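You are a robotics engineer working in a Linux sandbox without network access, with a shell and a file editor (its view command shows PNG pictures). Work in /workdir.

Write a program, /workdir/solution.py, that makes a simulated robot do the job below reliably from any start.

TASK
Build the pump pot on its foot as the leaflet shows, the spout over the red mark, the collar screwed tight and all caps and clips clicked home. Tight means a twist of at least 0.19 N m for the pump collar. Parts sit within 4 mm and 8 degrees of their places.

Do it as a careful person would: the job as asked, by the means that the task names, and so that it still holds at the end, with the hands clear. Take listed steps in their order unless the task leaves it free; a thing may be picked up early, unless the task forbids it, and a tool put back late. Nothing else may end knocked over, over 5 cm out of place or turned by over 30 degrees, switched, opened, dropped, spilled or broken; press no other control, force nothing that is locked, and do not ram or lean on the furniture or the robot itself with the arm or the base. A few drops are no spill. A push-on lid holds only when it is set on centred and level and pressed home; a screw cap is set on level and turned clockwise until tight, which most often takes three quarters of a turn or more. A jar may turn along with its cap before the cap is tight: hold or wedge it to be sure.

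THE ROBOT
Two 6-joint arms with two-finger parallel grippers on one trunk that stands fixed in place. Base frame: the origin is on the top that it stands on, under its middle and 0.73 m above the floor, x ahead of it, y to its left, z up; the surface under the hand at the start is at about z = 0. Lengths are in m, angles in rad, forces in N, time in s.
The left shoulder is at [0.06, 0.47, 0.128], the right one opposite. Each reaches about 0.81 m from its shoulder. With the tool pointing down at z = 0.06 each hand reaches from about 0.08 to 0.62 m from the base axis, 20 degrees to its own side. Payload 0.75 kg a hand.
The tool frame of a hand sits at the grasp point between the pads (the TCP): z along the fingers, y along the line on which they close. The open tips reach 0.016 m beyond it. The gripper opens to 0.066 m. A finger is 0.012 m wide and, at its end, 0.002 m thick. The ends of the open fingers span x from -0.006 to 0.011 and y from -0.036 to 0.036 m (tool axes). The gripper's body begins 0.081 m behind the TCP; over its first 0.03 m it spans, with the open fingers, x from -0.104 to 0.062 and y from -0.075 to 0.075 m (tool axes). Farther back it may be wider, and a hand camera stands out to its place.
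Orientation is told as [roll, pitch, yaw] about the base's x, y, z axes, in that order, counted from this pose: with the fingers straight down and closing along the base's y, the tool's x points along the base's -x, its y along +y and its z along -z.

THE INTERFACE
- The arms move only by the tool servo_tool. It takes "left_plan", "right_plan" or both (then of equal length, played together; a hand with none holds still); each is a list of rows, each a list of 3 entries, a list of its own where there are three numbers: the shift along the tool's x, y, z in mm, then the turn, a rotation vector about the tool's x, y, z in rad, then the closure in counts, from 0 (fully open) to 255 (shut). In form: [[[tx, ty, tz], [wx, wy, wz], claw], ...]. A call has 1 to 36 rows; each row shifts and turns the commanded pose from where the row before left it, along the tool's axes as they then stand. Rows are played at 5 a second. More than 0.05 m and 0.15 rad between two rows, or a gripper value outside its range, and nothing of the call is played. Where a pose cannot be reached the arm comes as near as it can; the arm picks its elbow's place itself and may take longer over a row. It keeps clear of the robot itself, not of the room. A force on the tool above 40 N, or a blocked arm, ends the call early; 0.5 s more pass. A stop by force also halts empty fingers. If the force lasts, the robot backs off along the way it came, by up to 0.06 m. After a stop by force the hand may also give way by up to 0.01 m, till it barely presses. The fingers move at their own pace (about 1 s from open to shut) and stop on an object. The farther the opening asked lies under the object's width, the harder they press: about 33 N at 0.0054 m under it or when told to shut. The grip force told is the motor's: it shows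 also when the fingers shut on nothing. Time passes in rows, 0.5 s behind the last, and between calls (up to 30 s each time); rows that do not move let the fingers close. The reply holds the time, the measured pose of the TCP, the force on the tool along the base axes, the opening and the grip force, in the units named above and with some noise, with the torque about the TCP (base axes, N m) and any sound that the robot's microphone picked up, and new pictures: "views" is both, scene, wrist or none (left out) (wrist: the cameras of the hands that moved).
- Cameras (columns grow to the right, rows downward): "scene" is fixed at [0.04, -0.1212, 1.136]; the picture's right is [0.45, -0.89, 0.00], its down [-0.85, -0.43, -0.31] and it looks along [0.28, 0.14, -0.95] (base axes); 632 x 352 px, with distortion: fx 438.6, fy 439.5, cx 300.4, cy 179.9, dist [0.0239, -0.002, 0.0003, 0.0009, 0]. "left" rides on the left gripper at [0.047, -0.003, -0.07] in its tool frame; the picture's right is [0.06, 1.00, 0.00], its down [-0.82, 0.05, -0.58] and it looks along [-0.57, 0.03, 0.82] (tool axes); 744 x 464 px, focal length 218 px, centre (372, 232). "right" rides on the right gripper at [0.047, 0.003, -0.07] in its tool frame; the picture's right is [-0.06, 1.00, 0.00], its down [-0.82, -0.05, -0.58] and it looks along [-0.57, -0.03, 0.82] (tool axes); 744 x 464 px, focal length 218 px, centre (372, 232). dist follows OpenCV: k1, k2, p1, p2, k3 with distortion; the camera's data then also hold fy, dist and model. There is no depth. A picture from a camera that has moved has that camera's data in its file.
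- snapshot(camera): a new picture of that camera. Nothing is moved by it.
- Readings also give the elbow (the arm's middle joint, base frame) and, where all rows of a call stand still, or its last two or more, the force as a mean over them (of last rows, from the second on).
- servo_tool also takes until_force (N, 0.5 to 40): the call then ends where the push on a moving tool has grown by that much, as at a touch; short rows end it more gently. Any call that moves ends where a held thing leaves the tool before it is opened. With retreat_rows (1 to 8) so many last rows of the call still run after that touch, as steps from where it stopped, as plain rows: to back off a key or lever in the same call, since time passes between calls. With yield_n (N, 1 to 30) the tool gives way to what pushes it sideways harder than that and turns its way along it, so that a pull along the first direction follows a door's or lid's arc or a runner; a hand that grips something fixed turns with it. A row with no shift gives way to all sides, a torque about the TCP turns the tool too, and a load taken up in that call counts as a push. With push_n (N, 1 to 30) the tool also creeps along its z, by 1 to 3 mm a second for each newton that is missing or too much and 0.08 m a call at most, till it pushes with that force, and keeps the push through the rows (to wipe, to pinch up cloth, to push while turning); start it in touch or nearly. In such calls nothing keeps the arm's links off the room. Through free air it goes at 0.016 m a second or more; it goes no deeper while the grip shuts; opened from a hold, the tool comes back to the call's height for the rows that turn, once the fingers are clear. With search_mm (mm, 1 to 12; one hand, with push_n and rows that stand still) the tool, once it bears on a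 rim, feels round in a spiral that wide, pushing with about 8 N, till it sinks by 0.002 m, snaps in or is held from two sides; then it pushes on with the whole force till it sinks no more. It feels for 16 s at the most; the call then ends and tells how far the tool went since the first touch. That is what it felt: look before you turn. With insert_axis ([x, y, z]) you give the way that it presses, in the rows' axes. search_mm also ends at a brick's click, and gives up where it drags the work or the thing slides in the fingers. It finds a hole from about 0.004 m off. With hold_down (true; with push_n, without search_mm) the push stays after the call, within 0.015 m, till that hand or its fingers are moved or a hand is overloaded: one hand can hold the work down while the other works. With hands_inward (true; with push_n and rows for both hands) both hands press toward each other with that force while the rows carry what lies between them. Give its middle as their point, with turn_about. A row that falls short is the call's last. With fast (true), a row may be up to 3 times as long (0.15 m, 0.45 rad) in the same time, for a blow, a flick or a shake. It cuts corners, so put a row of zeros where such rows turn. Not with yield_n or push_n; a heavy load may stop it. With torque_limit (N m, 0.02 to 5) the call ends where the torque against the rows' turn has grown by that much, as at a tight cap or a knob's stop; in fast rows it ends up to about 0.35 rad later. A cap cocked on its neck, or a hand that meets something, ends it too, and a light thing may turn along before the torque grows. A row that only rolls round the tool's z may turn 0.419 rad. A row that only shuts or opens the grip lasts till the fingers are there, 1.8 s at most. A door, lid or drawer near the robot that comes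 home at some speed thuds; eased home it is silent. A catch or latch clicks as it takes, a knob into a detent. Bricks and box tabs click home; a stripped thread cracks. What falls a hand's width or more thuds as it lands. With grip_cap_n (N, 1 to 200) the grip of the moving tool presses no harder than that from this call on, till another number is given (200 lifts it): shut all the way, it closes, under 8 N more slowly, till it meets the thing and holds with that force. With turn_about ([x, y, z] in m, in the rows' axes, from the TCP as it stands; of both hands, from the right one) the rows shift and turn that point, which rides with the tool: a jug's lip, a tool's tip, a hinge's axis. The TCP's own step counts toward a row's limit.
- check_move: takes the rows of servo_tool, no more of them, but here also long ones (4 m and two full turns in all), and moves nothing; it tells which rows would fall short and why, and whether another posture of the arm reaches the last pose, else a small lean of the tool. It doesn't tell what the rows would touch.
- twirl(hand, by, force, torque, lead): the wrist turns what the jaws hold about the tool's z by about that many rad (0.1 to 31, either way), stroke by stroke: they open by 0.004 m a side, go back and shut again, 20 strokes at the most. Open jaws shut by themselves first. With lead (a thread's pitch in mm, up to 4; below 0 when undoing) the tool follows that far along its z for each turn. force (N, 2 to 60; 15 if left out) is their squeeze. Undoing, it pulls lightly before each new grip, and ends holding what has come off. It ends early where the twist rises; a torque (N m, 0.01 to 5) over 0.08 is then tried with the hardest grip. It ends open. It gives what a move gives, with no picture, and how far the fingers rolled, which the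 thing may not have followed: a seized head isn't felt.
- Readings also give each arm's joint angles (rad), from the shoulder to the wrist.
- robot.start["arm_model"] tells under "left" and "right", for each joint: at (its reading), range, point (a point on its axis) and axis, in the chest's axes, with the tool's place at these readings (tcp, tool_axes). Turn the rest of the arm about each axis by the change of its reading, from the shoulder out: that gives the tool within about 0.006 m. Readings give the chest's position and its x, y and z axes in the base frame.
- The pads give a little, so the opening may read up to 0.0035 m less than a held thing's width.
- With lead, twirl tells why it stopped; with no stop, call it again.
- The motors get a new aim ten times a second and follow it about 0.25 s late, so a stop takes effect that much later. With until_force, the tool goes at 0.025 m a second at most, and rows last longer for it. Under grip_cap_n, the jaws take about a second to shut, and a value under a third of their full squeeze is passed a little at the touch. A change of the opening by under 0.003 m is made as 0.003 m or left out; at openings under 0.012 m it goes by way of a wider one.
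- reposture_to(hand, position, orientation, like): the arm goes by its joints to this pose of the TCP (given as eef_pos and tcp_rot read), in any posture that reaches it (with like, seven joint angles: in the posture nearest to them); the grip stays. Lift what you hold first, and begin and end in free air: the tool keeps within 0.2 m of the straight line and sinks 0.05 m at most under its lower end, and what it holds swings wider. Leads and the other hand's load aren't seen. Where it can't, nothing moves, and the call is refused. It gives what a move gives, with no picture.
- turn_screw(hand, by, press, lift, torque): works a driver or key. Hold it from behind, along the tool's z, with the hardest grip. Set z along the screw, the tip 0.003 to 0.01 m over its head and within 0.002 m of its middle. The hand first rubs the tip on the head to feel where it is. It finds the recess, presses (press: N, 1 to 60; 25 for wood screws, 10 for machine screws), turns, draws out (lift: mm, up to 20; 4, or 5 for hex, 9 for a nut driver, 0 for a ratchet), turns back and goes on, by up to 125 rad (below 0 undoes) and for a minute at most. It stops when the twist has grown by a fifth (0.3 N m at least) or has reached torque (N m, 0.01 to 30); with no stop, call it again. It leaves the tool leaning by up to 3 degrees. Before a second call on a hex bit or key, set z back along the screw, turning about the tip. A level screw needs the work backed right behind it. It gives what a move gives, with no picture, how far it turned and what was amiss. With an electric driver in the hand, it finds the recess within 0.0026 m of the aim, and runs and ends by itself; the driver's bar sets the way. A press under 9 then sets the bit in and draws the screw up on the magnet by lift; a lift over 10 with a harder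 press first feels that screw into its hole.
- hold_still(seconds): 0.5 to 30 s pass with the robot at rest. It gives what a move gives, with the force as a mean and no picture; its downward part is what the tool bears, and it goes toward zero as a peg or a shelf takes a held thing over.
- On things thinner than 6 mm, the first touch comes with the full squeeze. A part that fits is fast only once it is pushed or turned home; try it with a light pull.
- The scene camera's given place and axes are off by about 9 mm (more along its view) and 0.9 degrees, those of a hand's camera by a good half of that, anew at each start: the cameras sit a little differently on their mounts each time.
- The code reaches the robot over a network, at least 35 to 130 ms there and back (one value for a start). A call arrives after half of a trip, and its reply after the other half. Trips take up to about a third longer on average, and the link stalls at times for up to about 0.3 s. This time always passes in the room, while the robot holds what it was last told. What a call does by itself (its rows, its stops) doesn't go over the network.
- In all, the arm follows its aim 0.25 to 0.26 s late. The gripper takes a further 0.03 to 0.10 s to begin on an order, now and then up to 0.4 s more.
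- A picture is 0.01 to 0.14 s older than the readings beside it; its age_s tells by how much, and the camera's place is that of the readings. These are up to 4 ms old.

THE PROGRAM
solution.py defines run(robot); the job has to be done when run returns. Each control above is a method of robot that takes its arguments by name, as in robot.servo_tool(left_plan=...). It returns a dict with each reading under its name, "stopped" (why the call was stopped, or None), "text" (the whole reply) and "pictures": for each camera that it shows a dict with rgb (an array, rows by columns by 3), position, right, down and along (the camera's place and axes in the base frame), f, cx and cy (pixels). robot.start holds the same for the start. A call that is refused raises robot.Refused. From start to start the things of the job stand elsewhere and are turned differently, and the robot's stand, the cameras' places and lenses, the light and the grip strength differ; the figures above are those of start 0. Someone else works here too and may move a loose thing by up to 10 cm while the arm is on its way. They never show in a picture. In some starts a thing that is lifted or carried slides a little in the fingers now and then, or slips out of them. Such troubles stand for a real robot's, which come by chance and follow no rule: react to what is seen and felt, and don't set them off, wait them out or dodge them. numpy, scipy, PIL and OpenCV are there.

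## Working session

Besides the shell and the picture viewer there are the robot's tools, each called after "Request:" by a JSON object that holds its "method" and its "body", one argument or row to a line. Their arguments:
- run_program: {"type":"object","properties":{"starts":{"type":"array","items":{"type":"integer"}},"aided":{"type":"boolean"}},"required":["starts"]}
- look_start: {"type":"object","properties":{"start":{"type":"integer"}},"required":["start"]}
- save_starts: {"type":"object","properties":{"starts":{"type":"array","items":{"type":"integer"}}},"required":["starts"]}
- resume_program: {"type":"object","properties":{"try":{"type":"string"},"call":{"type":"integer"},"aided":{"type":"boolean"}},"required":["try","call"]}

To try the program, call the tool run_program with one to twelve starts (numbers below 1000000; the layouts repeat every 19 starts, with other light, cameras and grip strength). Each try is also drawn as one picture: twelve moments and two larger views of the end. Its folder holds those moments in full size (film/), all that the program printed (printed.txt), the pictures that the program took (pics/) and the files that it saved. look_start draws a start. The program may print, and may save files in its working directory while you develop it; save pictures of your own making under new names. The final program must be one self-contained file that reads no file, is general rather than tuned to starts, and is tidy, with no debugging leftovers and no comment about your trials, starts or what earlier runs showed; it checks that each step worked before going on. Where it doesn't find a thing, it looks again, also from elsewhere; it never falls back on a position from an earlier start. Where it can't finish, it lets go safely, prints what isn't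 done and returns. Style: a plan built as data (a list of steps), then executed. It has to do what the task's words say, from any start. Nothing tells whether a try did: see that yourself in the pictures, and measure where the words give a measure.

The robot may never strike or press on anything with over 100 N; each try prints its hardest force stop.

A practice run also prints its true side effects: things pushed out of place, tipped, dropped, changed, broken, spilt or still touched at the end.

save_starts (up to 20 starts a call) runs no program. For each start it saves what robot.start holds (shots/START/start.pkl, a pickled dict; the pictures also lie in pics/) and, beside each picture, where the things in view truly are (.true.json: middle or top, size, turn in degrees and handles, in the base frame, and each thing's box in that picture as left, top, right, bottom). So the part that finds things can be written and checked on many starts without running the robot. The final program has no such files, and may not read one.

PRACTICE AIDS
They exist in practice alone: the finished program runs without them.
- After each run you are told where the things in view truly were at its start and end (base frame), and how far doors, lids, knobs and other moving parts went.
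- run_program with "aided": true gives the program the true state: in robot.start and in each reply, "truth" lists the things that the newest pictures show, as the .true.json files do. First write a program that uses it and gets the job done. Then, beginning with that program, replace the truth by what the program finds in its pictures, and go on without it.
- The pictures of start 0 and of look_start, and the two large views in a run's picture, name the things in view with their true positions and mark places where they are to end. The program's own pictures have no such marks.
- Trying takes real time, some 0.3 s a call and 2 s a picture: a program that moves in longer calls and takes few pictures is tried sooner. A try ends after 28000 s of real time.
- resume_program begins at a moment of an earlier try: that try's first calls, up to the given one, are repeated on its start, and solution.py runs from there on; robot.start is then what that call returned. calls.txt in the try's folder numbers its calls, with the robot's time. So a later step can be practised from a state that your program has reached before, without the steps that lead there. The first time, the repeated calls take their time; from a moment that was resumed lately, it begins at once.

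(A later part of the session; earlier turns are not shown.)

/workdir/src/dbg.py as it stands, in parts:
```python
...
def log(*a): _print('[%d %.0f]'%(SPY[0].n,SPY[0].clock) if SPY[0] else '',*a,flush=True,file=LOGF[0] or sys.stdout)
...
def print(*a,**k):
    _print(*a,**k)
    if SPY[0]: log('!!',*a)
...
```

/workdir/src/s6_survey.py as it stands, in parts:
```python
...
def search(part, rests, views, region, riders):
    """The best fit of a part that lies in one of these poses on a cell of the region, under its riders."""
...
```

```bash
cd /workdir && grep -A1500 "===== 19" runs/036_start53/log.txt | grep "\] lower\|!!\|heard\|next_move\|fit sight handle\|fit handle" | sed -e 's/  */ /g' -e 's/\[ /[/g' | cut -c1-150 | awk '{k=$1 $3 $4 $5; if($3=="fit"&&k==p) next; p=k; print}' | head -90
```

```text
[1389 1853] ===== 19 fit handle
[1389 1853] next_move handle left w12 cost 2.2 pitch 45 stop None
[1411 1884] fit sight handle hand m0.69 c0.86 n381 moved [-0.2 1.3 -0.7]° [-1.1 0.8 -0.4]mm mid [223.4 -46. 256.4] tilt 1.0
[1415 1889] fit sight handle hand m0.65 c0.88 n494 moved [0.2 0.3 0.1]° [-0.4 -0.3 -0.4]mm mid [271.9 -46.8 256.2] tilt 0.5
[1422 1906] fit handle hand m0.80 c0.84 n188 moved [-0. -1.6 0.1]° [-2. 0.2 3.8]mm mid [274.1 -52.9 247.5] tilt 1.6
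[1433 1916] lower 4 [0.2 0.4 12.6] F [1.7 -0.1 9.6]
[1436 1919] fit sight handle hand m0.62 c0.85 n494 moved [0.4 0.6 0.1]° [-0.9 -0.1 -1.3]mm mid [272.5 -45.4 257.8] tilt 0.7
[1439 1922] fit handle hand m0.78 c0.88 n197 moved [0. -0.4 0.2]° [-1.2 0.2 1.4]mm mid [273.5 -49.7 247.6] tilt 0.2
[1453 1935] lower 4 [0.3 -0.3 14.1] F [2.5 -3.5 11.6]
[1456 1938] fit handle hand m0.78 c0.90 n231 moved [-0.1 0.7 0.3]° [-0.1 0.6 0.3]mm mid [273.5 -46.2 247.1] tilt 0.7
[1467 1948] lower 4 [-0.7 -0.1 10.2] F [0.4 0.6 8.4]
[1470 1950] fit handle hand m0.79 c0.88 n195 moved [0. -3.2 0.1]° [0.3 0.1 -0.8]mm mid [272.4 -47.9 248.6] tilt 3.1
[1478 1957] lower 4 [-0.5 -0.4 13.3] F [2.7 -4.2 11.8]
[1481 1960] fit sight handle hand m0.62 c0.83 n478 moved [0.3 0.3 -0.6]° [-0.4 -0.8 -0.4]mm mid [270.5 -46.6 255.8] tilt 0.7
[1484 1963] fit handle hand m0.75 c0.86 n200 moved [-0. -0.9 0.1]° [0.4 0.1 1.1]mm mid [274.8 -49. 247. ] tilt 0.8
[1493 1972] lower 4 [0. -0.6 13.5] F [0.4 -0.2 9.4]
[1496 1974] fit handle hand m0.74 c0.88 n233 moved [0. -0.1 0. ]° [-0.2 -0.1 0.4]mm mid [273.8 -45.5 247.7] tilt 0.2
[1507 1984] lower 4 [0.7 -1.2 13.6] F [0.6 0.7 12.4]
[1510 1987] fit handle hand m0.74 c0.88 n231 moved [-0.1 1.1 0.2]° [0.3 0.2 0. ]mm mid [273.1 -44.6 249. ] tilt 1.0
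[1522 1997] lower 4 [-0.9 1.5 13.1] F [1.9 -0.8 11.5]
[1525 2000] fit sight handle hand m0.64 c0.86 n471 moved [0.3 1. -0.3]° [0.1 -0.2 -0.6]mm mid [271.1 -44.1 257.5] tilt 1.2
[1528 2004] fit handle hand m0.76 c0.87 n198 moved [-0. -1.3 0.2]° [-0.3 0.2 -0.5]mm mid [272.2 -47.7 249.2] tilt 1.3
[1539 2013] lower 4 [0.2 -2.7 13.9] F [1.1 -1.6 13.9]
[1542 2016] fit handle hand m0.78 c0.89 n229 moved [-0.1 1.4 0.3]° [-0.3 0.6 0.3]mm mid [274. -44.6 249.3] tilt 1.5
[1552 2025] lower 4 [-0.3 -1.1 12.8] F [0.5 0.2 9.1]
[1555 2028] fit handle hand m0.82 c0.90 n229 moved [-0.1 -0.4 0.3]° [0.4 0.5 -0.3]mm mid [273.6 -45.1 248.9] tilt 0.9
[1570 2041] lower 4 [-0.5 -0.7 12.8] F [-2.1 3.9 8. ]
[1573 2044] fit sight handle hand m0.64 c0.86 n495 moved [-0.8 0.4 -0.2]° [-0.3 -1.4 -0.7]mm mid [270.8 -46.9 256.8] tilt 0.5
[1576 2047] fit handle hand m0.80 c0.88 n195 moved [-0. -0.6 0.3]° [0. 0.5 0.7]mm mid [275.2 -47.5 248.7] tilt 0.9
[1589 2058] lower 4 [0.5 -0.8 9.8] F [1.6 0.1 10.6]
[1592 2061] fit handle hand m0.82 c0.87 n197 moved [-0. -3.1 0.2]° [0.2 0.3 0. ]mm mid [273.3 -47.1 249.3] tilt 3.1
[1602 2070] lower 4 [0.6 -0.7 12.6] F [2.7 -5.4 12.7]
[1605 2073] fit handle hand m0.80 c0.88 n201 moved [-0. -1.2 0.2]° [-0.2 0.2 0. ]mm mid [274.7 -45.5 249.2] tilt 1.2
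[1616 2082] lower 4 [-0.1 -0.1 12.5] F [-0.1 0.3 10.6]
[1619 2085] fit sight handle hand m0.58 c0.89 n483 moved [0.8 1. -1.3]° [0.3 -0.9 -0. ]mm mid [271. -45.2 255.1] tilt 1.8
[1622 2089] fit handle hand m0.77 c0.90 n208 moved [-0. -2.3 -0.1]° [1.8 -0.1 0.6]mm mid [270.1 -48.7 246.1] tilt 2.0
[1634 2100] lower 4 [0.7 0.4 11.7] F [2.8 -5.7 6.9]
[1637 2102] fit handle hand m0.83 c0.90 n207 moved [-0. -0.2 0.3]° [-0.3 0.5 -0.3]mm mid [271.5 -48.5 248.8] tilt 0.3
[1649 2113] lower 4 [-0.1 -0.4 11.6] F [0.6 -0.6 7.5]
[1652 2116] fit handle hand m0.86 c0.92 n239 moved [-0. 0. 0.2]° [0.5 0.4 -0.2]mm mid [270.8 -42.6 248.5] tilt 0.5
[1660 2123] lower 4 [-0.3 -0.2 12. ] F [1.1 -1.1 6.7]
[1666 2139] !! fit handle: the handle does not go into its place
[1684 2180] fit sight handle hand m0.65 c0.92 n530 moved [-0.5 2.8 -0.5]° [0.6 -0.6 -2.4]mm mid [217.7 -41.1 255.3] tilt 2.7
[1691 2188] fit sight handle hand m0.63 c0.92 n486 moved [-0.1 -0.1 0.3]° [-0.1 -0.2 -0.4]mm mid [269.4 -45. 254.6] tilt 0.2
[1693 2190] fit handle hand m0.73 c0.82 n286 moved [0.1 -2.1 -0. ]° [0.6 -0.1 2.1]mm mid [268.6 -49.7 246. ] tilt 2.4
[1702 2198] lower 4 [-0.4 -0.7 11.7] F [1.2 -2.9 10.5]
[1705 2201] fit sight handle hand m0.64 c0.92 n477 moved [-0. 1.7 -0.1]° [-0.2 0.2 -1.3]mm mid [268.5 -42.6 256.7] tilt 1.7
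[1708 2204] fit handle hand m0.74 c0.83 n280 moved [0.1 -1.2 -0.1]° [-0. -0.1 1.7]mm mid [268.6 -47.7 246.2] tilt 1.0
[1722 2217] lower 4 [-0.1 0.8 1. ] F [2.4 -6.3 7.5]
[1731 2224] >> heard: snap
[1731 2224] lower 30 [-0.1 1.3 -0.3] F [3.4 -4.6 28.2]
[1746 2254] !! BUILT owed 0
```

```bash
cd /workdir && cat > t33.py <<'E'
import sys,glob,re
for run in sys.argv[2:]:
  for d in sorted(glob.glob('runs/%s_start*'%run)):
    on=False;out=[]
    for l in open(d+'/log.txt'):
        if '=====' in l: on=sys.argv[1] in l and 'fit' in l
        if not on: continue
        m=re.search(r'\] lower (\d+) \[(.*?)\]',l)
        if m and m[1]!='3': out.append(('P' if m[1]!='4' else '')+'%.0f'%float(m[2].split()[2]))
        if 'heard' in l: out.append(l.split('heard:')[1].strip())
        if '!!' in l and 'BUILT' not in l: out.append('!')
        m=re.search(r'next_move .* (left|right) .* pitch (\d+) stop None',l)
        if m: out.append(m[1][0]+m[2])
    if out: print(d[5:],' '.join(out))
E
python t33.py handle 035 036; python t33.py spout 035 036;  python t33.py shoulder 036; python t33.py 'press cap' 035 036 | cut -c1-60 | paste - - ; python t33.py 'pivot cap' 036 | cut -c1-60 | paste - -
```

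```text
035_start19 l30 12 11 pop 1 snap P-1
035_start21 l20 1 snap P-1
035_start22 l35 14 13 2 snap P1
035_start25 l30 12 2 snap P1
035_start26 l20 -0 snap P-2
035_start28 l20 4 snap P3
035_start29 l30 2 snap P0
035_start30 l45 2 snap P1
035_start34 l45 2 snap P1
035_start35 l40 12 10 -0 snap P-1
036_start20 l25 2 snap P0
036_start27 r50 ! r50 9 P4 P3 P4 12 10 11 11 11 11 12 11 1 snap P0
036_start31 l40 12 10 11 11 11 2 snap P0
036_start37 r35 11 0 snap P-1
036_start38 l30 12 13 13 12 13 13 13 12 12 13 11 11 10 12 1 snap P-3
036_start53 l45 13 14 10 13 14 14 13 14 13 13 10 13 12 12 12 12 ! 12 1 snap P-0
035_start19 l15 9 2 snap P-0
035_start21 r15 2 snap P0
035_start22 l0 1 snap P-0
035_start25 ! l0 1 snap P0
035_start26 l0 2 P1 snap P1
035_start28 l0 1 snap P-1
035_start29 r15 9 2 snap P0
035_start30 r15 2 snap P0
035_start34 ! r0 r0 2 P-1 P-0 ! r0 ! l45 snap 0
035_start35 ! l15 1 snap P-0
035_start36 r0 0 snap P-0 ! r0 pop r0 16 15 14 13 13 14 13 11 11 11 10 10 10 11 10 10 ! 10 10 10 10 10 10 10 10 10 10 10 10 10 10 10 10 ! 10 10 10 10 ! ! !
036_start20 l6 -0 snap P-2
036_start27 r12 10 2 snap P-2
036_start31 l6 3 snap P2
036_start32 pop pop ! ! r12 ! ! ! !
036_start33 l6 ! l6 ! l12 7 7 7 7 7 7 7 10 9 10 10 9 9 9 8 8 ! ! ! !
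036_start37 l30 1 snap P0
036_start38 l12 2 snap P0
036_start53 r6 11 2 snap P0
036_start20 r45 1 snap P-0
036_start23 l30 ! r30 0 snap P-1
036_start27 r30 -0 snap P-2
036_start31 r45 1 snap P-4
036_start32 r15 0 snap P-1
036_start33 r45 1 snap P-1
036_start37 r15 1 snap P-1
036_start38 r30 13 1 snap P-0
036_start53 r15 1 snap P-0
035_start19 r30 2 snap P0	035_start21 r45 2 snap P0
035_start22 r45 2 snap P-0	035_start25 l15 2 snap P1
035_start26 l0 2 snap P1	035_start28 l15 1 snap P1
035_start29 r30 1 snap P1	035_start30 r30 2 snap P1
035_start34 r15 2 snap P0	035_start35 r30 1 snap P-0
036_start20 r45 2 snap P1	036_start27 r30 1 snap P0
036_start31 r45 2 snap P1	036_start37 r15 2 snap P0
036_start38 r30 2 snap P0	036_start53 r15 2 snap P1
036_start20 l0 snap 0	036_start23 l0 9 9 10 1 snap P0
036_start24 r15 1 snap P-0	036_start27 r15 snap -1
036_start31 l0 1 snap P0	036_start32 l15 snap -0
036_start33 l0 1 snap P-0	036_start36 l15 1 snap P0
036_start37 r0 snap 0	036_start38 l0 1 snap P0
036_start45 l0 snap 0	036_start53 r0 snap 0
```

```bash
cd /workdir && diff src_bak3/s7_job.py src/s7_job.py | grep -v "^[0-9]" | sed -n 1,150p | cut -c1-150; diff src_bak3/s6_survey.py src/s6_survey.py; diff src_bak3/s4_arm.py src/s4_arm.py
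```

```text
<     Step("fit", "steel jacket", "bottom pan", 0.020, entry=0.024, lift=0.152, press=26),
---
>     Step("fit", "steel jacket", "bottom pan", 0.020, entry=0.024, lift=0.152),
>     Step("press", "steel jacket", "bottom pan", 0.020, press=18),
<         self.owed = 0  # DEV
---
> 
>     def clicks_owed(self, step):
>         """How many clicks are still to be heard for the steps up to this one."""
>         return sum(one.press > 0 for one in PLAN[:PLAN.index(step) + 1]) - sum(arm.clicks for arm in self.scene.arms)
>     def holds_well(self, view):
>         """Measures the held part; tells whether it shows in the hand and has not slid far in the fingers."""
>         pinch = apply(self.scene.held[view.arm][1], PAD)
>         seen = self.eyes.measure_hold(view) > 0.38 - 0.06 * self.failures
>         return seen and norm(apply(self.scene.held[view.arm][1], PAD) - pinch) < 0.009 + 0.002 * self.failures
> 
<         if self.eyes.measure_hold(self.eyes.look(arm)) < SURE / (1 + self.failures):
<             arm.glide(shift(z=PARTS[name].rise) @ T, 0.25)
<             arm.glide(T, 0.2)
---
>         if not self.holds_well(self.eyes.look(arm)):
>             arm.glide(shift(z=max(PARTS[name].rise, 0.024)) @ T, 0.25)
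>             self.lower(arm, T, PAD, 4, 0.0, 0.004)
<         """Eases off, opens the fingers and draws them back."""
<         arm.nudge(arm.tool(), 0)
---
>         """Eases off, opens the fingers and draws them back as far as the arm reaches."""
>         arm.relax()
<         arm.glide(arm.tool() @ shift(z=-BACK_OFF), 0.3)
---
>         for back in (BACK_OFF, 0.04, 0.025, 0.012):
>             with suppress(NoWay):
>                 return arm.glide(arm.tool() @ shift(z=-back), 0.3)
<             if before < until + 0.0007 or push > force + 12 or arm.clicks > clicks:
---
>             if before < until + 0.0007 or push > force + 12 or arm.clicks != clicks:
<             if felt > force and before - height() < 0.0008:
---
>             if felt > force + (0 if before - height() < 0.0008 else 4):
<         if self.eyes.measure_hold(view) < 0.6 * SURE / (1 + self.failures):
---
>         if not self.holds_well(view):
<             raise Trouble(f"the {step.part} is not to be seen in the hand")
---
>             raise Trouble(f"the {step.part} has shifted in the hand")
<         held, entry, clicks = self.scene.held, step.entry - step.let_go, arm.clicks
---
>         held, entry, owed = self.scene.held, step.entry - step.let_go, self.clicks_owed(step)
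<             for _ in range(2):
<                 if arm.clicks <= clicks + self.owed:
<                     left = self.lower_part(arm, goal, step.press)
<             if step.part == "steel jacket" and arm.clicks == clicks and left < 0.003:
<                 self.owed = 1
<                 return True
<             if arm.clicks > clicks:
<                 self.owed = 0
<             return arm.clicks > clicks
---
>             for _ in range(3):      # a press on the pot's axis also brings home what lies under the part
>                 if self.clicks_owed(step) >= (owed if step.offset else min(owed, 1)):
>                     self.lower_part(arm, goal, step.press)
>             return self.clicks_owed(step) < owed
>                 if step.press:
>                     del scene.held[arm]
>                     scene.add_to_pot(step.part, self.place_of(step))
>     def bring_fingers(self, arm, on, end, tip, over):
>         """Brings the shut fingers to that far over a pose by the pot; gives the pose as the hand's camera finds it."""
>         scene = self.scene
>         arm.jaws(0.001)
>         scene.go(arm, arm.reach(shift(z=over) @ end @ shift(z=-0.03)))
>         found = self.eyes.locate(on, [self.eyes.look(arm)], ON_POT)
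>         if found.quality > SURE:
>             end = shift(*(found.T - scene.at[on])[:2, 3]) @ end
>         arm.glide(shift(z=over) @ end, 0.25)
>         arm.settle(shift(z=over) @ end, tip)
>         return end
> 
>     def withdraw_fingers(self, arm):
>         arm.glide(shift(z=0.005) @ arm.tool() @ shift(z=-BACK_OFF), 0.3)
>         arm.jaws(0.04)
> 
<         arm.jaws(0.001)
<         scene.go(arm, arm.reach(shift(z=start) @ end @ shift(z=-0.03)))
<         found = self.eyes.locate(step.on, [self.eyes.look(arm)], ON_POT)
<         if found.quality > SURE:
<             end = shift(*(found.T - scene.at[step.on])[:2, 3]) @ end
<         arm.glide(shift(z=start) @ end, 0.25)
<         arm.settle(shift(z=start) @ end, corner)
<         self.lower(arm, end, corner, 7, 0.0, start - 0.008)
<         arm.glide(shift(z=0.005) @ arm.tool() @ shift(z=-BACK_OFF), 0.3)
<         arm.jaws(0.04)
---
>         self.lower(arm, self.bring_fingers(arm, step.on, end, corner, start), corner, 7, 0.0, start - 0.008)
>         self.withdraw_fingers(arm)
<                 scene.at[name] = pose(turn(Z, yaw_of(found.T))[:3, :3], np.r_[found.T[:2, 3], step.height])
<                 return
---
>                 return scene.add_to_pot(name, shift(*found.T[:2, 3], step.height) @ turn(Z, yaw_of(found.T)))
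<         for _ in range(6):
---
>         for _ in range(7):
>             if name in scene.pot:
>                 return
<                     if step.press:
<                         scene.at[name] = self.place_of(step)
<                     else:
<                         self.check_home(step, arm)
<                     return scene.pot.append(name)
---
>                     return None if step.press else self.check_home(step, arm)
>     def press(self, step):
>         """Lays the shut fingers of both hands across the jacket's rim, on opposite sides, and presses till it clicks."""
>         scene, tip, owed = self.scene, np.array([0.003, 0, 0.016]), self.clicks_owed(step)
>         if owed < 1 or self.failures > 1:       # failing that, the shoulder presses it home
>             return
>         lean, heading = RANDOM.uniform((0.95, -0.7), (1.2, 0.7), (30, 2)).T
>         leaning = turn(Z, heading) @ turn(Y, np.pi + lean) @ turn(Z, np.arange(30) * np.pi) @ shift(*-tip)
>         sides = scene.at[step.part] @ turn(Z, np.arange(24) * np.pi / 12)[:, None]
>         tools = sides @ shift(0.043, 0, PARTS[step.part].shape.high[2] + 0.005) @ leaning
>         costs = [scene.rate(arm, tools, 0.002, UP * 0.02, scene.things([step.part])) + heading ** 2 - 2 * lean
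>                  for arm in scene.arms]
>         pairs = best_of(costs[0].min(1) + np.roll(costs[1].min(1), 12), 1)
>         if not pairs:
>             raise Trouble(f"the hands have no room to press the {step.part} home")
>         for arm in scene.arms:
>             scene.park(arm)
>         ends = {arm: self.bring_fingers(arm, step.part, tools[side, cost[side].argmin()], tip, 0.012)
>                 for arm, cost, side in zip(scene.arms, costs, (pairs[0][0], pairs[0][0] - 12))}
>         for force, arm in zip(step.press * np.array([0.25, 0.5, 0.75, 0.9, 1, 1]), scene.arms * 3):
>             if self.clicks_owed(step) == owed:
>                 self.lower(arm, ends[arm], tip, force, -0.008, 0.004)
>         for arm in scene.arms:
>             arm.relax()
>         for arm in scene.arms:
>             self.withdraw_fingers(arm)
>         if self.clicks_owed(step) >= owed:
>             raise Trouble(f"the {step.part} does not click home")
> 
<             arm.nudge(arm.tool(), 0)
---
>             arm.relax()
<     print("Not done: " + ", ".join(f"{step.action} {step.part}" for step in left) if left else "The pump pot is built.")
---
>     if left:
>         print("Not done: " + ", ".join(f"{step.action} {step.part}".strip() for step in left))
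>     elif job.clicks_owed(PLAN[-1]) > 0:
>         print("Not done: the pot is put together, but one of its clips may not be home.")
>     else:
>         print("The pump pot is built.")
28a29
> SWINGS = [*turn(Y, np.linspace(-0.6, 0.6, 7)), *turn(X, np.linspace(-0.6, 0.6, 6))]      # of a part in the fingers
160c161
<     return max(fits, key=lambda found: found.quality).T
---
>     return max(fits, key=QUALITY).T
326,327c327,328
<         def swung(angle, spread=SLID):
<             T = pad @ turn(Y, angle) @ inv(grasp @ shift(*PAD))
---
>         def tried(spread, sunk=0.0, swing=np.eye(4)):
>             T = pad @ swing @ inv(pad) @ shift(z=-sunk) @ view.tool @ inv(grasp)
330,333c331,335
<         firm, slid = swung(0, IN_HAND), swung(0)
<         if slid.quality < 0.45:
<             slid = max(slid, *map(swung, (-0.6, -0.4, -0.2, 0.2, 0.4, 0.6)), key=lambda found: found.quality)
<         found = slid if slid.quality > 1.15 * firm.quality else firm
---
>         found = tried(IN_HAND)
>         for sinkings, swings, better in (([0], [np.eye(4)], 1.15), ([0], SWINGS, 1.3), ((0.007, 0.014), SWINGS, 1.3)):
>             if found.quality * better < 0.57 or len(swings) == 1:
>                 best = max((tried(SLID, sunk, swing) for sunk in sinkings for swing in swings), key=QUALITY)
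>                 found = best if best.quality > better * found.quality else found
369c371
<         found = max(fits, key=lambda found: found.quality)
---
>         found = max(fits, key=QUALITY)
44c44
<         self.clicks = 0                 # how many were heard while it moved
---
>         self.clicks = 0                 # how many were heard while it moved, less the pops of clips that came apart
136c136
<             self.clicks += sum(line.count("snap") + line.count("click")
---
>             self.clicks += sum(line.count("snap") + line.count("click") - line.count("pop")
203a204,207
> 
>     def relax(self):
>         """Stays where it is, and pushes no more."""
>         self.play([self.q + self.sag + self.way * FRICTION])
```

```bash
cd /workdir && cat > t34.py <<'E'
import sys,glob,re
for d in sys.argv[1:]:
    on=False;tr=[];print(d)
    for l in open('runs/'+d+'/log.txt'):
        if '=====' in l: on='fit handle' in l
        if not on: continue
        m=re.search(r'   at \[(.*?)\] (\S+)° F \[(.*?)\]',l)
        if m: tr.append('%.1f:%.0f'%(float(m[1].split()[2]),float(m[3].split()[2])));last=m
        m=re.search(r'\] lower (\d+) \[(.*?)\]',l)
        if m: print('   ',' '.join(tr[-5:]),'|',' '.join(m[2].split()[:2]),last[2],'F',' '.join(last[3].split()[:2]));tr=[]
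for d in []: pass
E
python t34.py 036_start38 036_start31 035_start19 035_start22 035_start35 035_start25 035_start21
```

```text
036_start38
    12.5:5 12.8:6 12.9:6 11.9:7 11.8:8 | -0.6 -0.3 0.4 F -1. 1.8
    14.7:4 13.9:4 13.2:4 13.4:-1 13.4:7 | -0. -1.2 0.6 F 2.8 -6.8
    17.8:3 15.4:4 13.6:-2 13.0:2 12.6:10 | 0.7 -1.8 0.4 F 1.6 -2.
    16.0:4 12.8:4 12.8:4 12.9:6 12.5:7 | -0.9 -0.5 0.4 F 0.6 -1.9
    13.0:3 13.1:5 13.2:2 12.7:5 12.7:9 | -0. -0.3 0.4 F 0.1 -0.5
    17.3:4 15.4:4 13.5:3 13.3:5 12.8:10 | -0.3 0. 0.5 F 2.3 -3.2
    15.0:2 12.8:7 13.0:5 13.0:6 12.7:7 | -0. 0. 0.4 F 0.5 -0.7
    12.9:6 12.8:5 12.9:6 12.4:5 12.2:8 | -0.6 -0.5 0.5 F -2.7 3.1
    14.0:3 12.9:3 12.8:6 12.7:6 12.2:12 | 0.2 -2.6 0.7 F 1.1 -3.1
    16.2:4 13.6:4 12.3:4 12.5:4 13.1:7 | -1.2 -0.9 0.6 F 3.1 -4.9
    12.5:4 12.4:6 12.1:1 11.9:3 11.2:8 | -1.4 0.3 0.2 F -0.5 0.9
    11.4:0 11.3:2 11.2:4 11.2:5 11.1:18 | 0.4 -0.7 0.5 F 2.3 -3.7
    11.7:5 11.6:5 11.6:2 10.5:9 9.9:9 | -0.1 -0.9 0.4 F 1.7 -0.7
    14.2:4 13.4:4 12.3:4 12.5:6 12.2:7 | -0.4 -0.7 0.6 F 0.6 0.3
    4.7:4 4.1:0 2.1:3 1.1:6 0.9:8 | 1. -0.3 0.4 F 0.9 -2.
    0.6:14 -2.1:16 -1.8:20 -2.0:20 -2.9:26 | 0.7 -0.6 0.4 F 2.9 -5.2
036_start31
    13.4:3 12.5:5 12.4:5 12.0:6 11.7:9 | 0.4 -1.2 0.7 F 1.4 -3.8
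    11.2:5 11.2:3 10.7:4 10.3:3 10.0:12 | 1. -0.8 0.5 F 1.1 -4.2
    17.1:3 11.3:10 11.4:13 | 0.4 0.7 0.4 F -0.2 -6.9
    12.9:4 11.5:6 11.6:5 11.4:4 11.0:8 | 0.7 -0.4 0.5 F 0.8 -2.9
    12.7:4 12.0:4 11.9:6 11.8:6 11.4:8 | -0.6 -0.6 0.5 F 0.2 -1.4
    8.6:3 6.7:4 4.0:4 1.8:6 1.5:9 | 0.4 1. 0.3 F 2.2 -6.9
    1.4:11 1.3:19 1.2:15 1.1:21 0.2:28 | 1.2 1.3 0.4 F 1.7 -3.7
035_start19
    14.7:3 12.6:4 12.2:5 12.1:6 12.1:9 | 0.4 -1.5 0.6 F 1.8 -1.4
    13.9:5 12.0:5 12.1:6 11.5:2 11.4:7 | -1.2 0.7 0.3 F -0.4 3.
    9.7:12 8.2:11 7.0:15 1.0:12 1.0:8 | 0.1 0.1 0.3 F 4.1 -5.6
    0.8:12 0.3:16 0.3:21 0.2:24 -0.6:30 | -0.9 1.1 0.1 F 2.5 -4.1
035_start22
    18.1:2 14.5:7 13.6:9 13.5:2 13.5:8 | 0.4 -1.5 0.5 F 5.5 -6.
    15.0:4 14.6:3 13.3:5 13.7:5 13.3:10 | 0.3 -1. 0.5 F 2.5 -3.2
    2.2:5 1.6:-1 1.6:1 1.5:4 1.5:10 | -0.4 -0. 0.4 F 1.8 -1.
    1.5:6 1.3:8 1.3:12 1.2:17 0.9:15 | -1.9 0.4 0.4 F 0.3 -0.2
035_start35
    12.9:4 11.7:5 11.9:5 11.8:6 11.9:7 | 0. -1.1 0.8 F 0.9 -8.4
    12.7:1 11.0:4 10.9:5 10.7:6 10.5:7 | 0.2 -0.3 0.5 F 0.7 -7.8
    8.9:4 4.8:3 2.4:4 0.6:4 -0.1:9 | 2.3 0.7 0.5 F -1.5 -2.2
    -0.5:18 -0.6:20 -0.6:20 -0.7:24 -1.3:28 | 1.3 0.9 0.4 F 1.5 -1.
035_start25
    13.5:4 12.4:5 12.2:6 12.2:4 12.3:8 | 0.4 -1.2 0.7 F 5.6 -6.6
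    9.0:4 6.6:5 3.5:4 2.2:8 2.1:8 | 2.1 0.6 0.6 F 4.6 -4.6
    1.9:11 1.9:16 1.8:20 1.5:20 0.7:28 | 0.7 1.3 0.3 F 2.8 -3.3
035_start21
    9.3:6 7.2:5 3.9:4 1.2:5 0.9:8 | 0.3 -1.5 0.8 F 2.2 -6.9
    0.3:9 0.3:16 0.2:16 0.1:22 -0.9:29 | 1.2 -1. 0.7 F 0.2 -2.4
```

```bash
cd /workdir && grep -n -B14 -A14 "heard: pop" runs/035_start19/log.txt | sed -e 's/  */ /g' -e 's/\[ /[/g' | cut -c1-130; grep -c "heard: snap" runs/035_start19/log.txt; grep "heard" runs/035_start19/log.txt; tail -5 runs/035_start19/printed.txt; ls runs/035_start19
```

```text
1045-[1335 1650] fit shoulder m0.70 c0.85 n277 moved [0.3 0.7 -0.3]° [-0.8 -0.3 0.1]mm mid [269.4 21.2 181.3] tilt 0.7 true [270. 
1046-[1335 1650] fit handle hand m0.85 c0.73 n240 moved [0.1 0.4 -0.2]° [-0.4 -0.2 0.1]mm mid [269.2 21.4 249.6] tilt 0.6
1047-[1339 1654] settle [-1. -0. -0.2] 0.3°
1048-[1340 1654] at [-0.5 -0.6 15.6] 0.2° F [5.2 -7.5 4.2] w13.0
1049-[1341 1655] at [-0.8 -0.5 13.7] 0.2° F [4.2 -6.8 3.2] w13.0
1050-[1342 1656] at [0.1 -0.8 12.1] 0.2° F [3.7 -6.4 3.9] w13.0
1051-[1343 1656] at [0.4 -0.2 12.4] 0.4° F [4.8 -7.3 4.5] w13.0
1052-[1344 1657] at [0.4 -0.2 12.5] 0.6° F [3.4 -5.9 6. ] w13.0
1053-[1345 1658] at [-0.5 0.4 12.1] 0.3° F [-2.9 7. 0.9] w13.0
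1054-[1346 1659] at [-0.6 0.7 12. ] 0.3° F [-2.1 3.1 3.4] w13.0
1055-[1347 1660] at [-0.5 1.1 11.2] 0.1° F [-3. 4.2 4. ] w13.0
1056-[1348 1660] at [-0.1 0.2 9.7] 0.1° F [1. -2.4 12.3] w13.0
1057-[1349 1661] at [-0.1 -1.6 8.2] 0.3° F [0.6 -1.3 11.4] w13.0
1058-[1350 1662] at [0.3 -2.8 7. ] 0.5° F [2.3 -6.6 15.3] w13.0
1059:[1351 1663] >> heard: pop
1060-[1351 1663] at [0.5 -1.3 1. ] 0.1° F [0.9 -1.8 11.7] w13.0
1061-[1352 1664] at [0.1 0.1 1. ] 0.3° F [4.1 -5.6 8.3] w13.0
1062-[1352 1664] lower 4 [0.1 0.1 1. ] F [4.1 -5.6 8.3]
1063-[1353 1664] at [0.4 0. 1.1] 0.4° F [3.5 -5.2 4.2] w13.0
1064-[1354 1665] at [0.7 -0.5 0.9] 0.6° F [0.8 0. 7.6] w13.0
1065-[1355 1666] at [0.5 -0.4 0.8] 0.5° F [-0.2 0.4 10.9] w13.0
1066-[1356 1667] at [0.4 -0.2 0.8] 0.5° F [1.2 -1.6 12.5] w13.0
1067-[1357 1667] at [-0.1 0.4 0.3] 0.4° F [-1.4 1.1 16.3] w13.0
1068-[1358 1668] at [-0.4 0.8 0.3] 0.3° F [1.5 -2.5 20.8] w13.0
1069-[1359 1669] at [-0.4 0.9 0.2] 0.3° F [2.2 -4.6 24.2] w13.0
1070-[1360 1670] >> heard: snap
1071-[1360 1670] at [-0.9 1.1 -0.6] 0.1° F [2.5 -4.1 29.5] w13.0
1072-[1360 1670] lower 30 [-0.9 1.1 -0.6] F [2.5 -4.1 29.5]
1073-[1364 1678] jaws left 20.9
6
[173 237]   >> heard: snap
[515 676]   >> heard: thud
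[665 865]   >> heard: snap
[674 872]   >> heard: snap
[846 1070]   >> heard: snap
[1272 1574]   >> heard: snap
[1351 1663]   >> heard: pop
[1360 1670]   >> heard: snap
fit steel jacket: the steel jacket is not where it was
fit trim band: the trim band does not sit right in the hand
BUILT
calls.txt
ck_0.pkl
ck_1.pkl
ck_10.pkl
ck_11.pkl
ck_12.pkl
ck_13.pkl
ck_14.pkl
ck_15.pkl
ck_16.pkl
ck_17.pkl
ck_18.pkl
ck_19.pkl
ck_2.pkl
ck_3.pkl
ck_4.pkl
ck_5.pkl
ck_6.pkl
ck_7.pkl
ck_8.pkl
ck_9.pkl
film
film.png
fits
log.txt
pics
printed.txt
solution.py
```

```bash
cd /workdir && grep -h -m2 -B2 -A3 "reposture_to" runs/027_start*/solution.py | head -20; grep -h "reposture" runs/027_start*/calls.txt runs/010*/calls.txt | head -3 | cut -c1-300; cat > t35.py <<'E'
import glob,re,collections,numpy as np
D=collections.defaultdict(list)
for f in glob.glob('runs/03[456]_start*/log.txt'):
    cur=None;last=None
    for l in open(f):
        m=re.search(r'next_move (.*) (left|right) w(\d+)',l)
        if m: cur=(m[1],int(m[3]))
        m=re.search(r'\] jaws \w+ (\S+)',l)
        if m: last=float(m[1])
        if 'fit take' in l and last is not None and cur: D[cur].append(last);last=None
for k in sorted(D): v=np.array(D[k]);print(k,len(v),np.round(np.sort(v-k[1])[[0,1%len(v),len(v)//2,-2%len(v),-1]],1))
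E
python t35.py
```

```text
    pickle.dump(dict(V=V,truth=SPY[0].truth,mount=[a.mount for a in job.arms]),open('survey.pkl','wb'))
    a=L;T=a.links(a.home+[.1,0,0,0,0,0])[2];e=Rotation.from_matrix(T[:3,:3]@ROLL_PITCH_YAW_ZERO).as_euler('xyz')
    r=job.robot.reposture_to(hand='left',position=T[:3,3].tolist(),orientation=e.tolist(),like=np.insert(a.home,2,0).tolist());a.read(r);log('repost',(a.q-a.home)*1e3)
--
    pickle.dump(dict(V=V,truth=SPY[0].truth,mount=[a.mount for a in job.arms]),open('survey.pkl','wb'))
    a=L;T=a.links(a.home+[.1,0,0,0,0,0])[2];e=Rotation.from_matrix(T[:3,:3]@ROLL_PITCH_YAW_ZERO).as_euler('xyz')
    r=job.robot.reposture_to(hand='left',position=T[:3,3].tolist(),orientation=e.tolist(),like=np.insert(a.home,2,0).tolist());a.read(r);log('repost',(a.q-a.home)*1e3)
--
    pickle.dump(dict(V=V,truth=SPY[0].truth,mount=[a.mount for a in job.arms]),open('survey.pkl','wb'))
    a=L;T=a.links(a.home+[.1,0,0,0,0,0])[2];e=Rotation.from_matrix(T[:3,:3]@ROLL_PITCH_YAW_ZERO).as_euler('xyz')
    r=job.robot.reposture_to(hand='left',position=T[:3,3].tolist(),orientation=e.tolist(),like=np.insert(a.home,2,0).tolist());a.read(r);log('repost',(a.q-a.home)*1e3)
--
    pickle.dump(dict(V=V,truth=SPY[0].truth,mount=[a.mount for a in job.arms]),open('survey.pkl','wb'))
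    a=L;T=a.links(a.home+[.1,0,0,0,0,0])[2];e=Rotation.from_matrix(T[:3,:3]@ROLL_PITCH_YAW_ZERO).as_euler('xyz')
    r=job.robot.reposture_to(hand='left',position=T[:3,3].tolist(),orientation=e.tolist(),like=np.insert(a.home,2,0).tolist());a.read(r);log('repost',(a.q-a.home)*1e3)
--
    pickle.dump(dict(V=V,truth=SPY[0].truth,mount=[a.mount for a in job.arms]),open('survey.pkl','wb'))
    a=L;T=a.links(a.home+[.1,0,0,0,0,0])[2];e=Rotation.from_matrix(T[:3,:3]@ROLL_PITCH_YAW_ZERO).as_euler('xyz')
    r=job.robot.reposture_to(hand='left',position=T[:3,3].tolist(),orientation=e.tolist(),like=np.insert(a.home,2,0).tolist());a.read(r);log('repost',(a.q-a.home)*1e3)
--
65 91.7 s reposture_to
65 92.2 s reposture_to
65 93.1 s reposture_to
('ball ring', 56) 24 [-1.8 -1.8 -1.6 -1.2 -1.2]
('bellows', 49) 16 [-1.3 -1.2 -1.  -0.7 -0.7]
('bottom pan', 3) 24 [-0.3 -0.2  0.   0.2  0.4]
('collar', 60) 21 [-4.2 -1.5 -1.2  1.8  3.2]
('glass liner', 42) 24 [-1.1 -1.1 -1.  -0.6 -0.5]
('handle', 12) 17 [0.7 0.8 0.9 1.  1. ]
('liner seat', 58) 24 [-3.2 -2.8 -2.4 -2.  -1.9]
('neck seal', 3) 28 [1.9 2.  2.6 3.2 3.3]
('pivot cap', 18) 24 [-1.4 -1.4 -1.2 -1.  -1. ]
('press cap', 42) 17 [-1.5 -1.5 -1.3 -1.1 -1. ]
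('push plate', 30) 16 [-1.8 -1.8 -1.6 -1.5 -1.4]
('riser tube', 8) 6 [-1.6 -1.6 -1.4 -1.4 -1.4]
('riser tube', 47) 20 [-2.2 -2.2 -1.9 -1.6 -1.5]
('shoulder', 56) 21 [-0.3 -0.3 -0.1  0.1  0.2]
('spout', 13) 25 [-0.3 -0.2 -0.1  5.5  5.9]
('spout', 18) 13 [-5.1  0.8  0.9  1.  20.6]
('spout', 53) 21 [-0.3 -0.2 -0.2  0.   0. ]
('spring', 21) 18 [-1.  -0.9 -0.8 -0.6 -0.6]
('steel jacket', 3) 44 [-0.6 -0.6  0.1  1.   1.1]
('trim band', 3) 27 [-0.6 -0.6 -0.4  0.   0. ]
```

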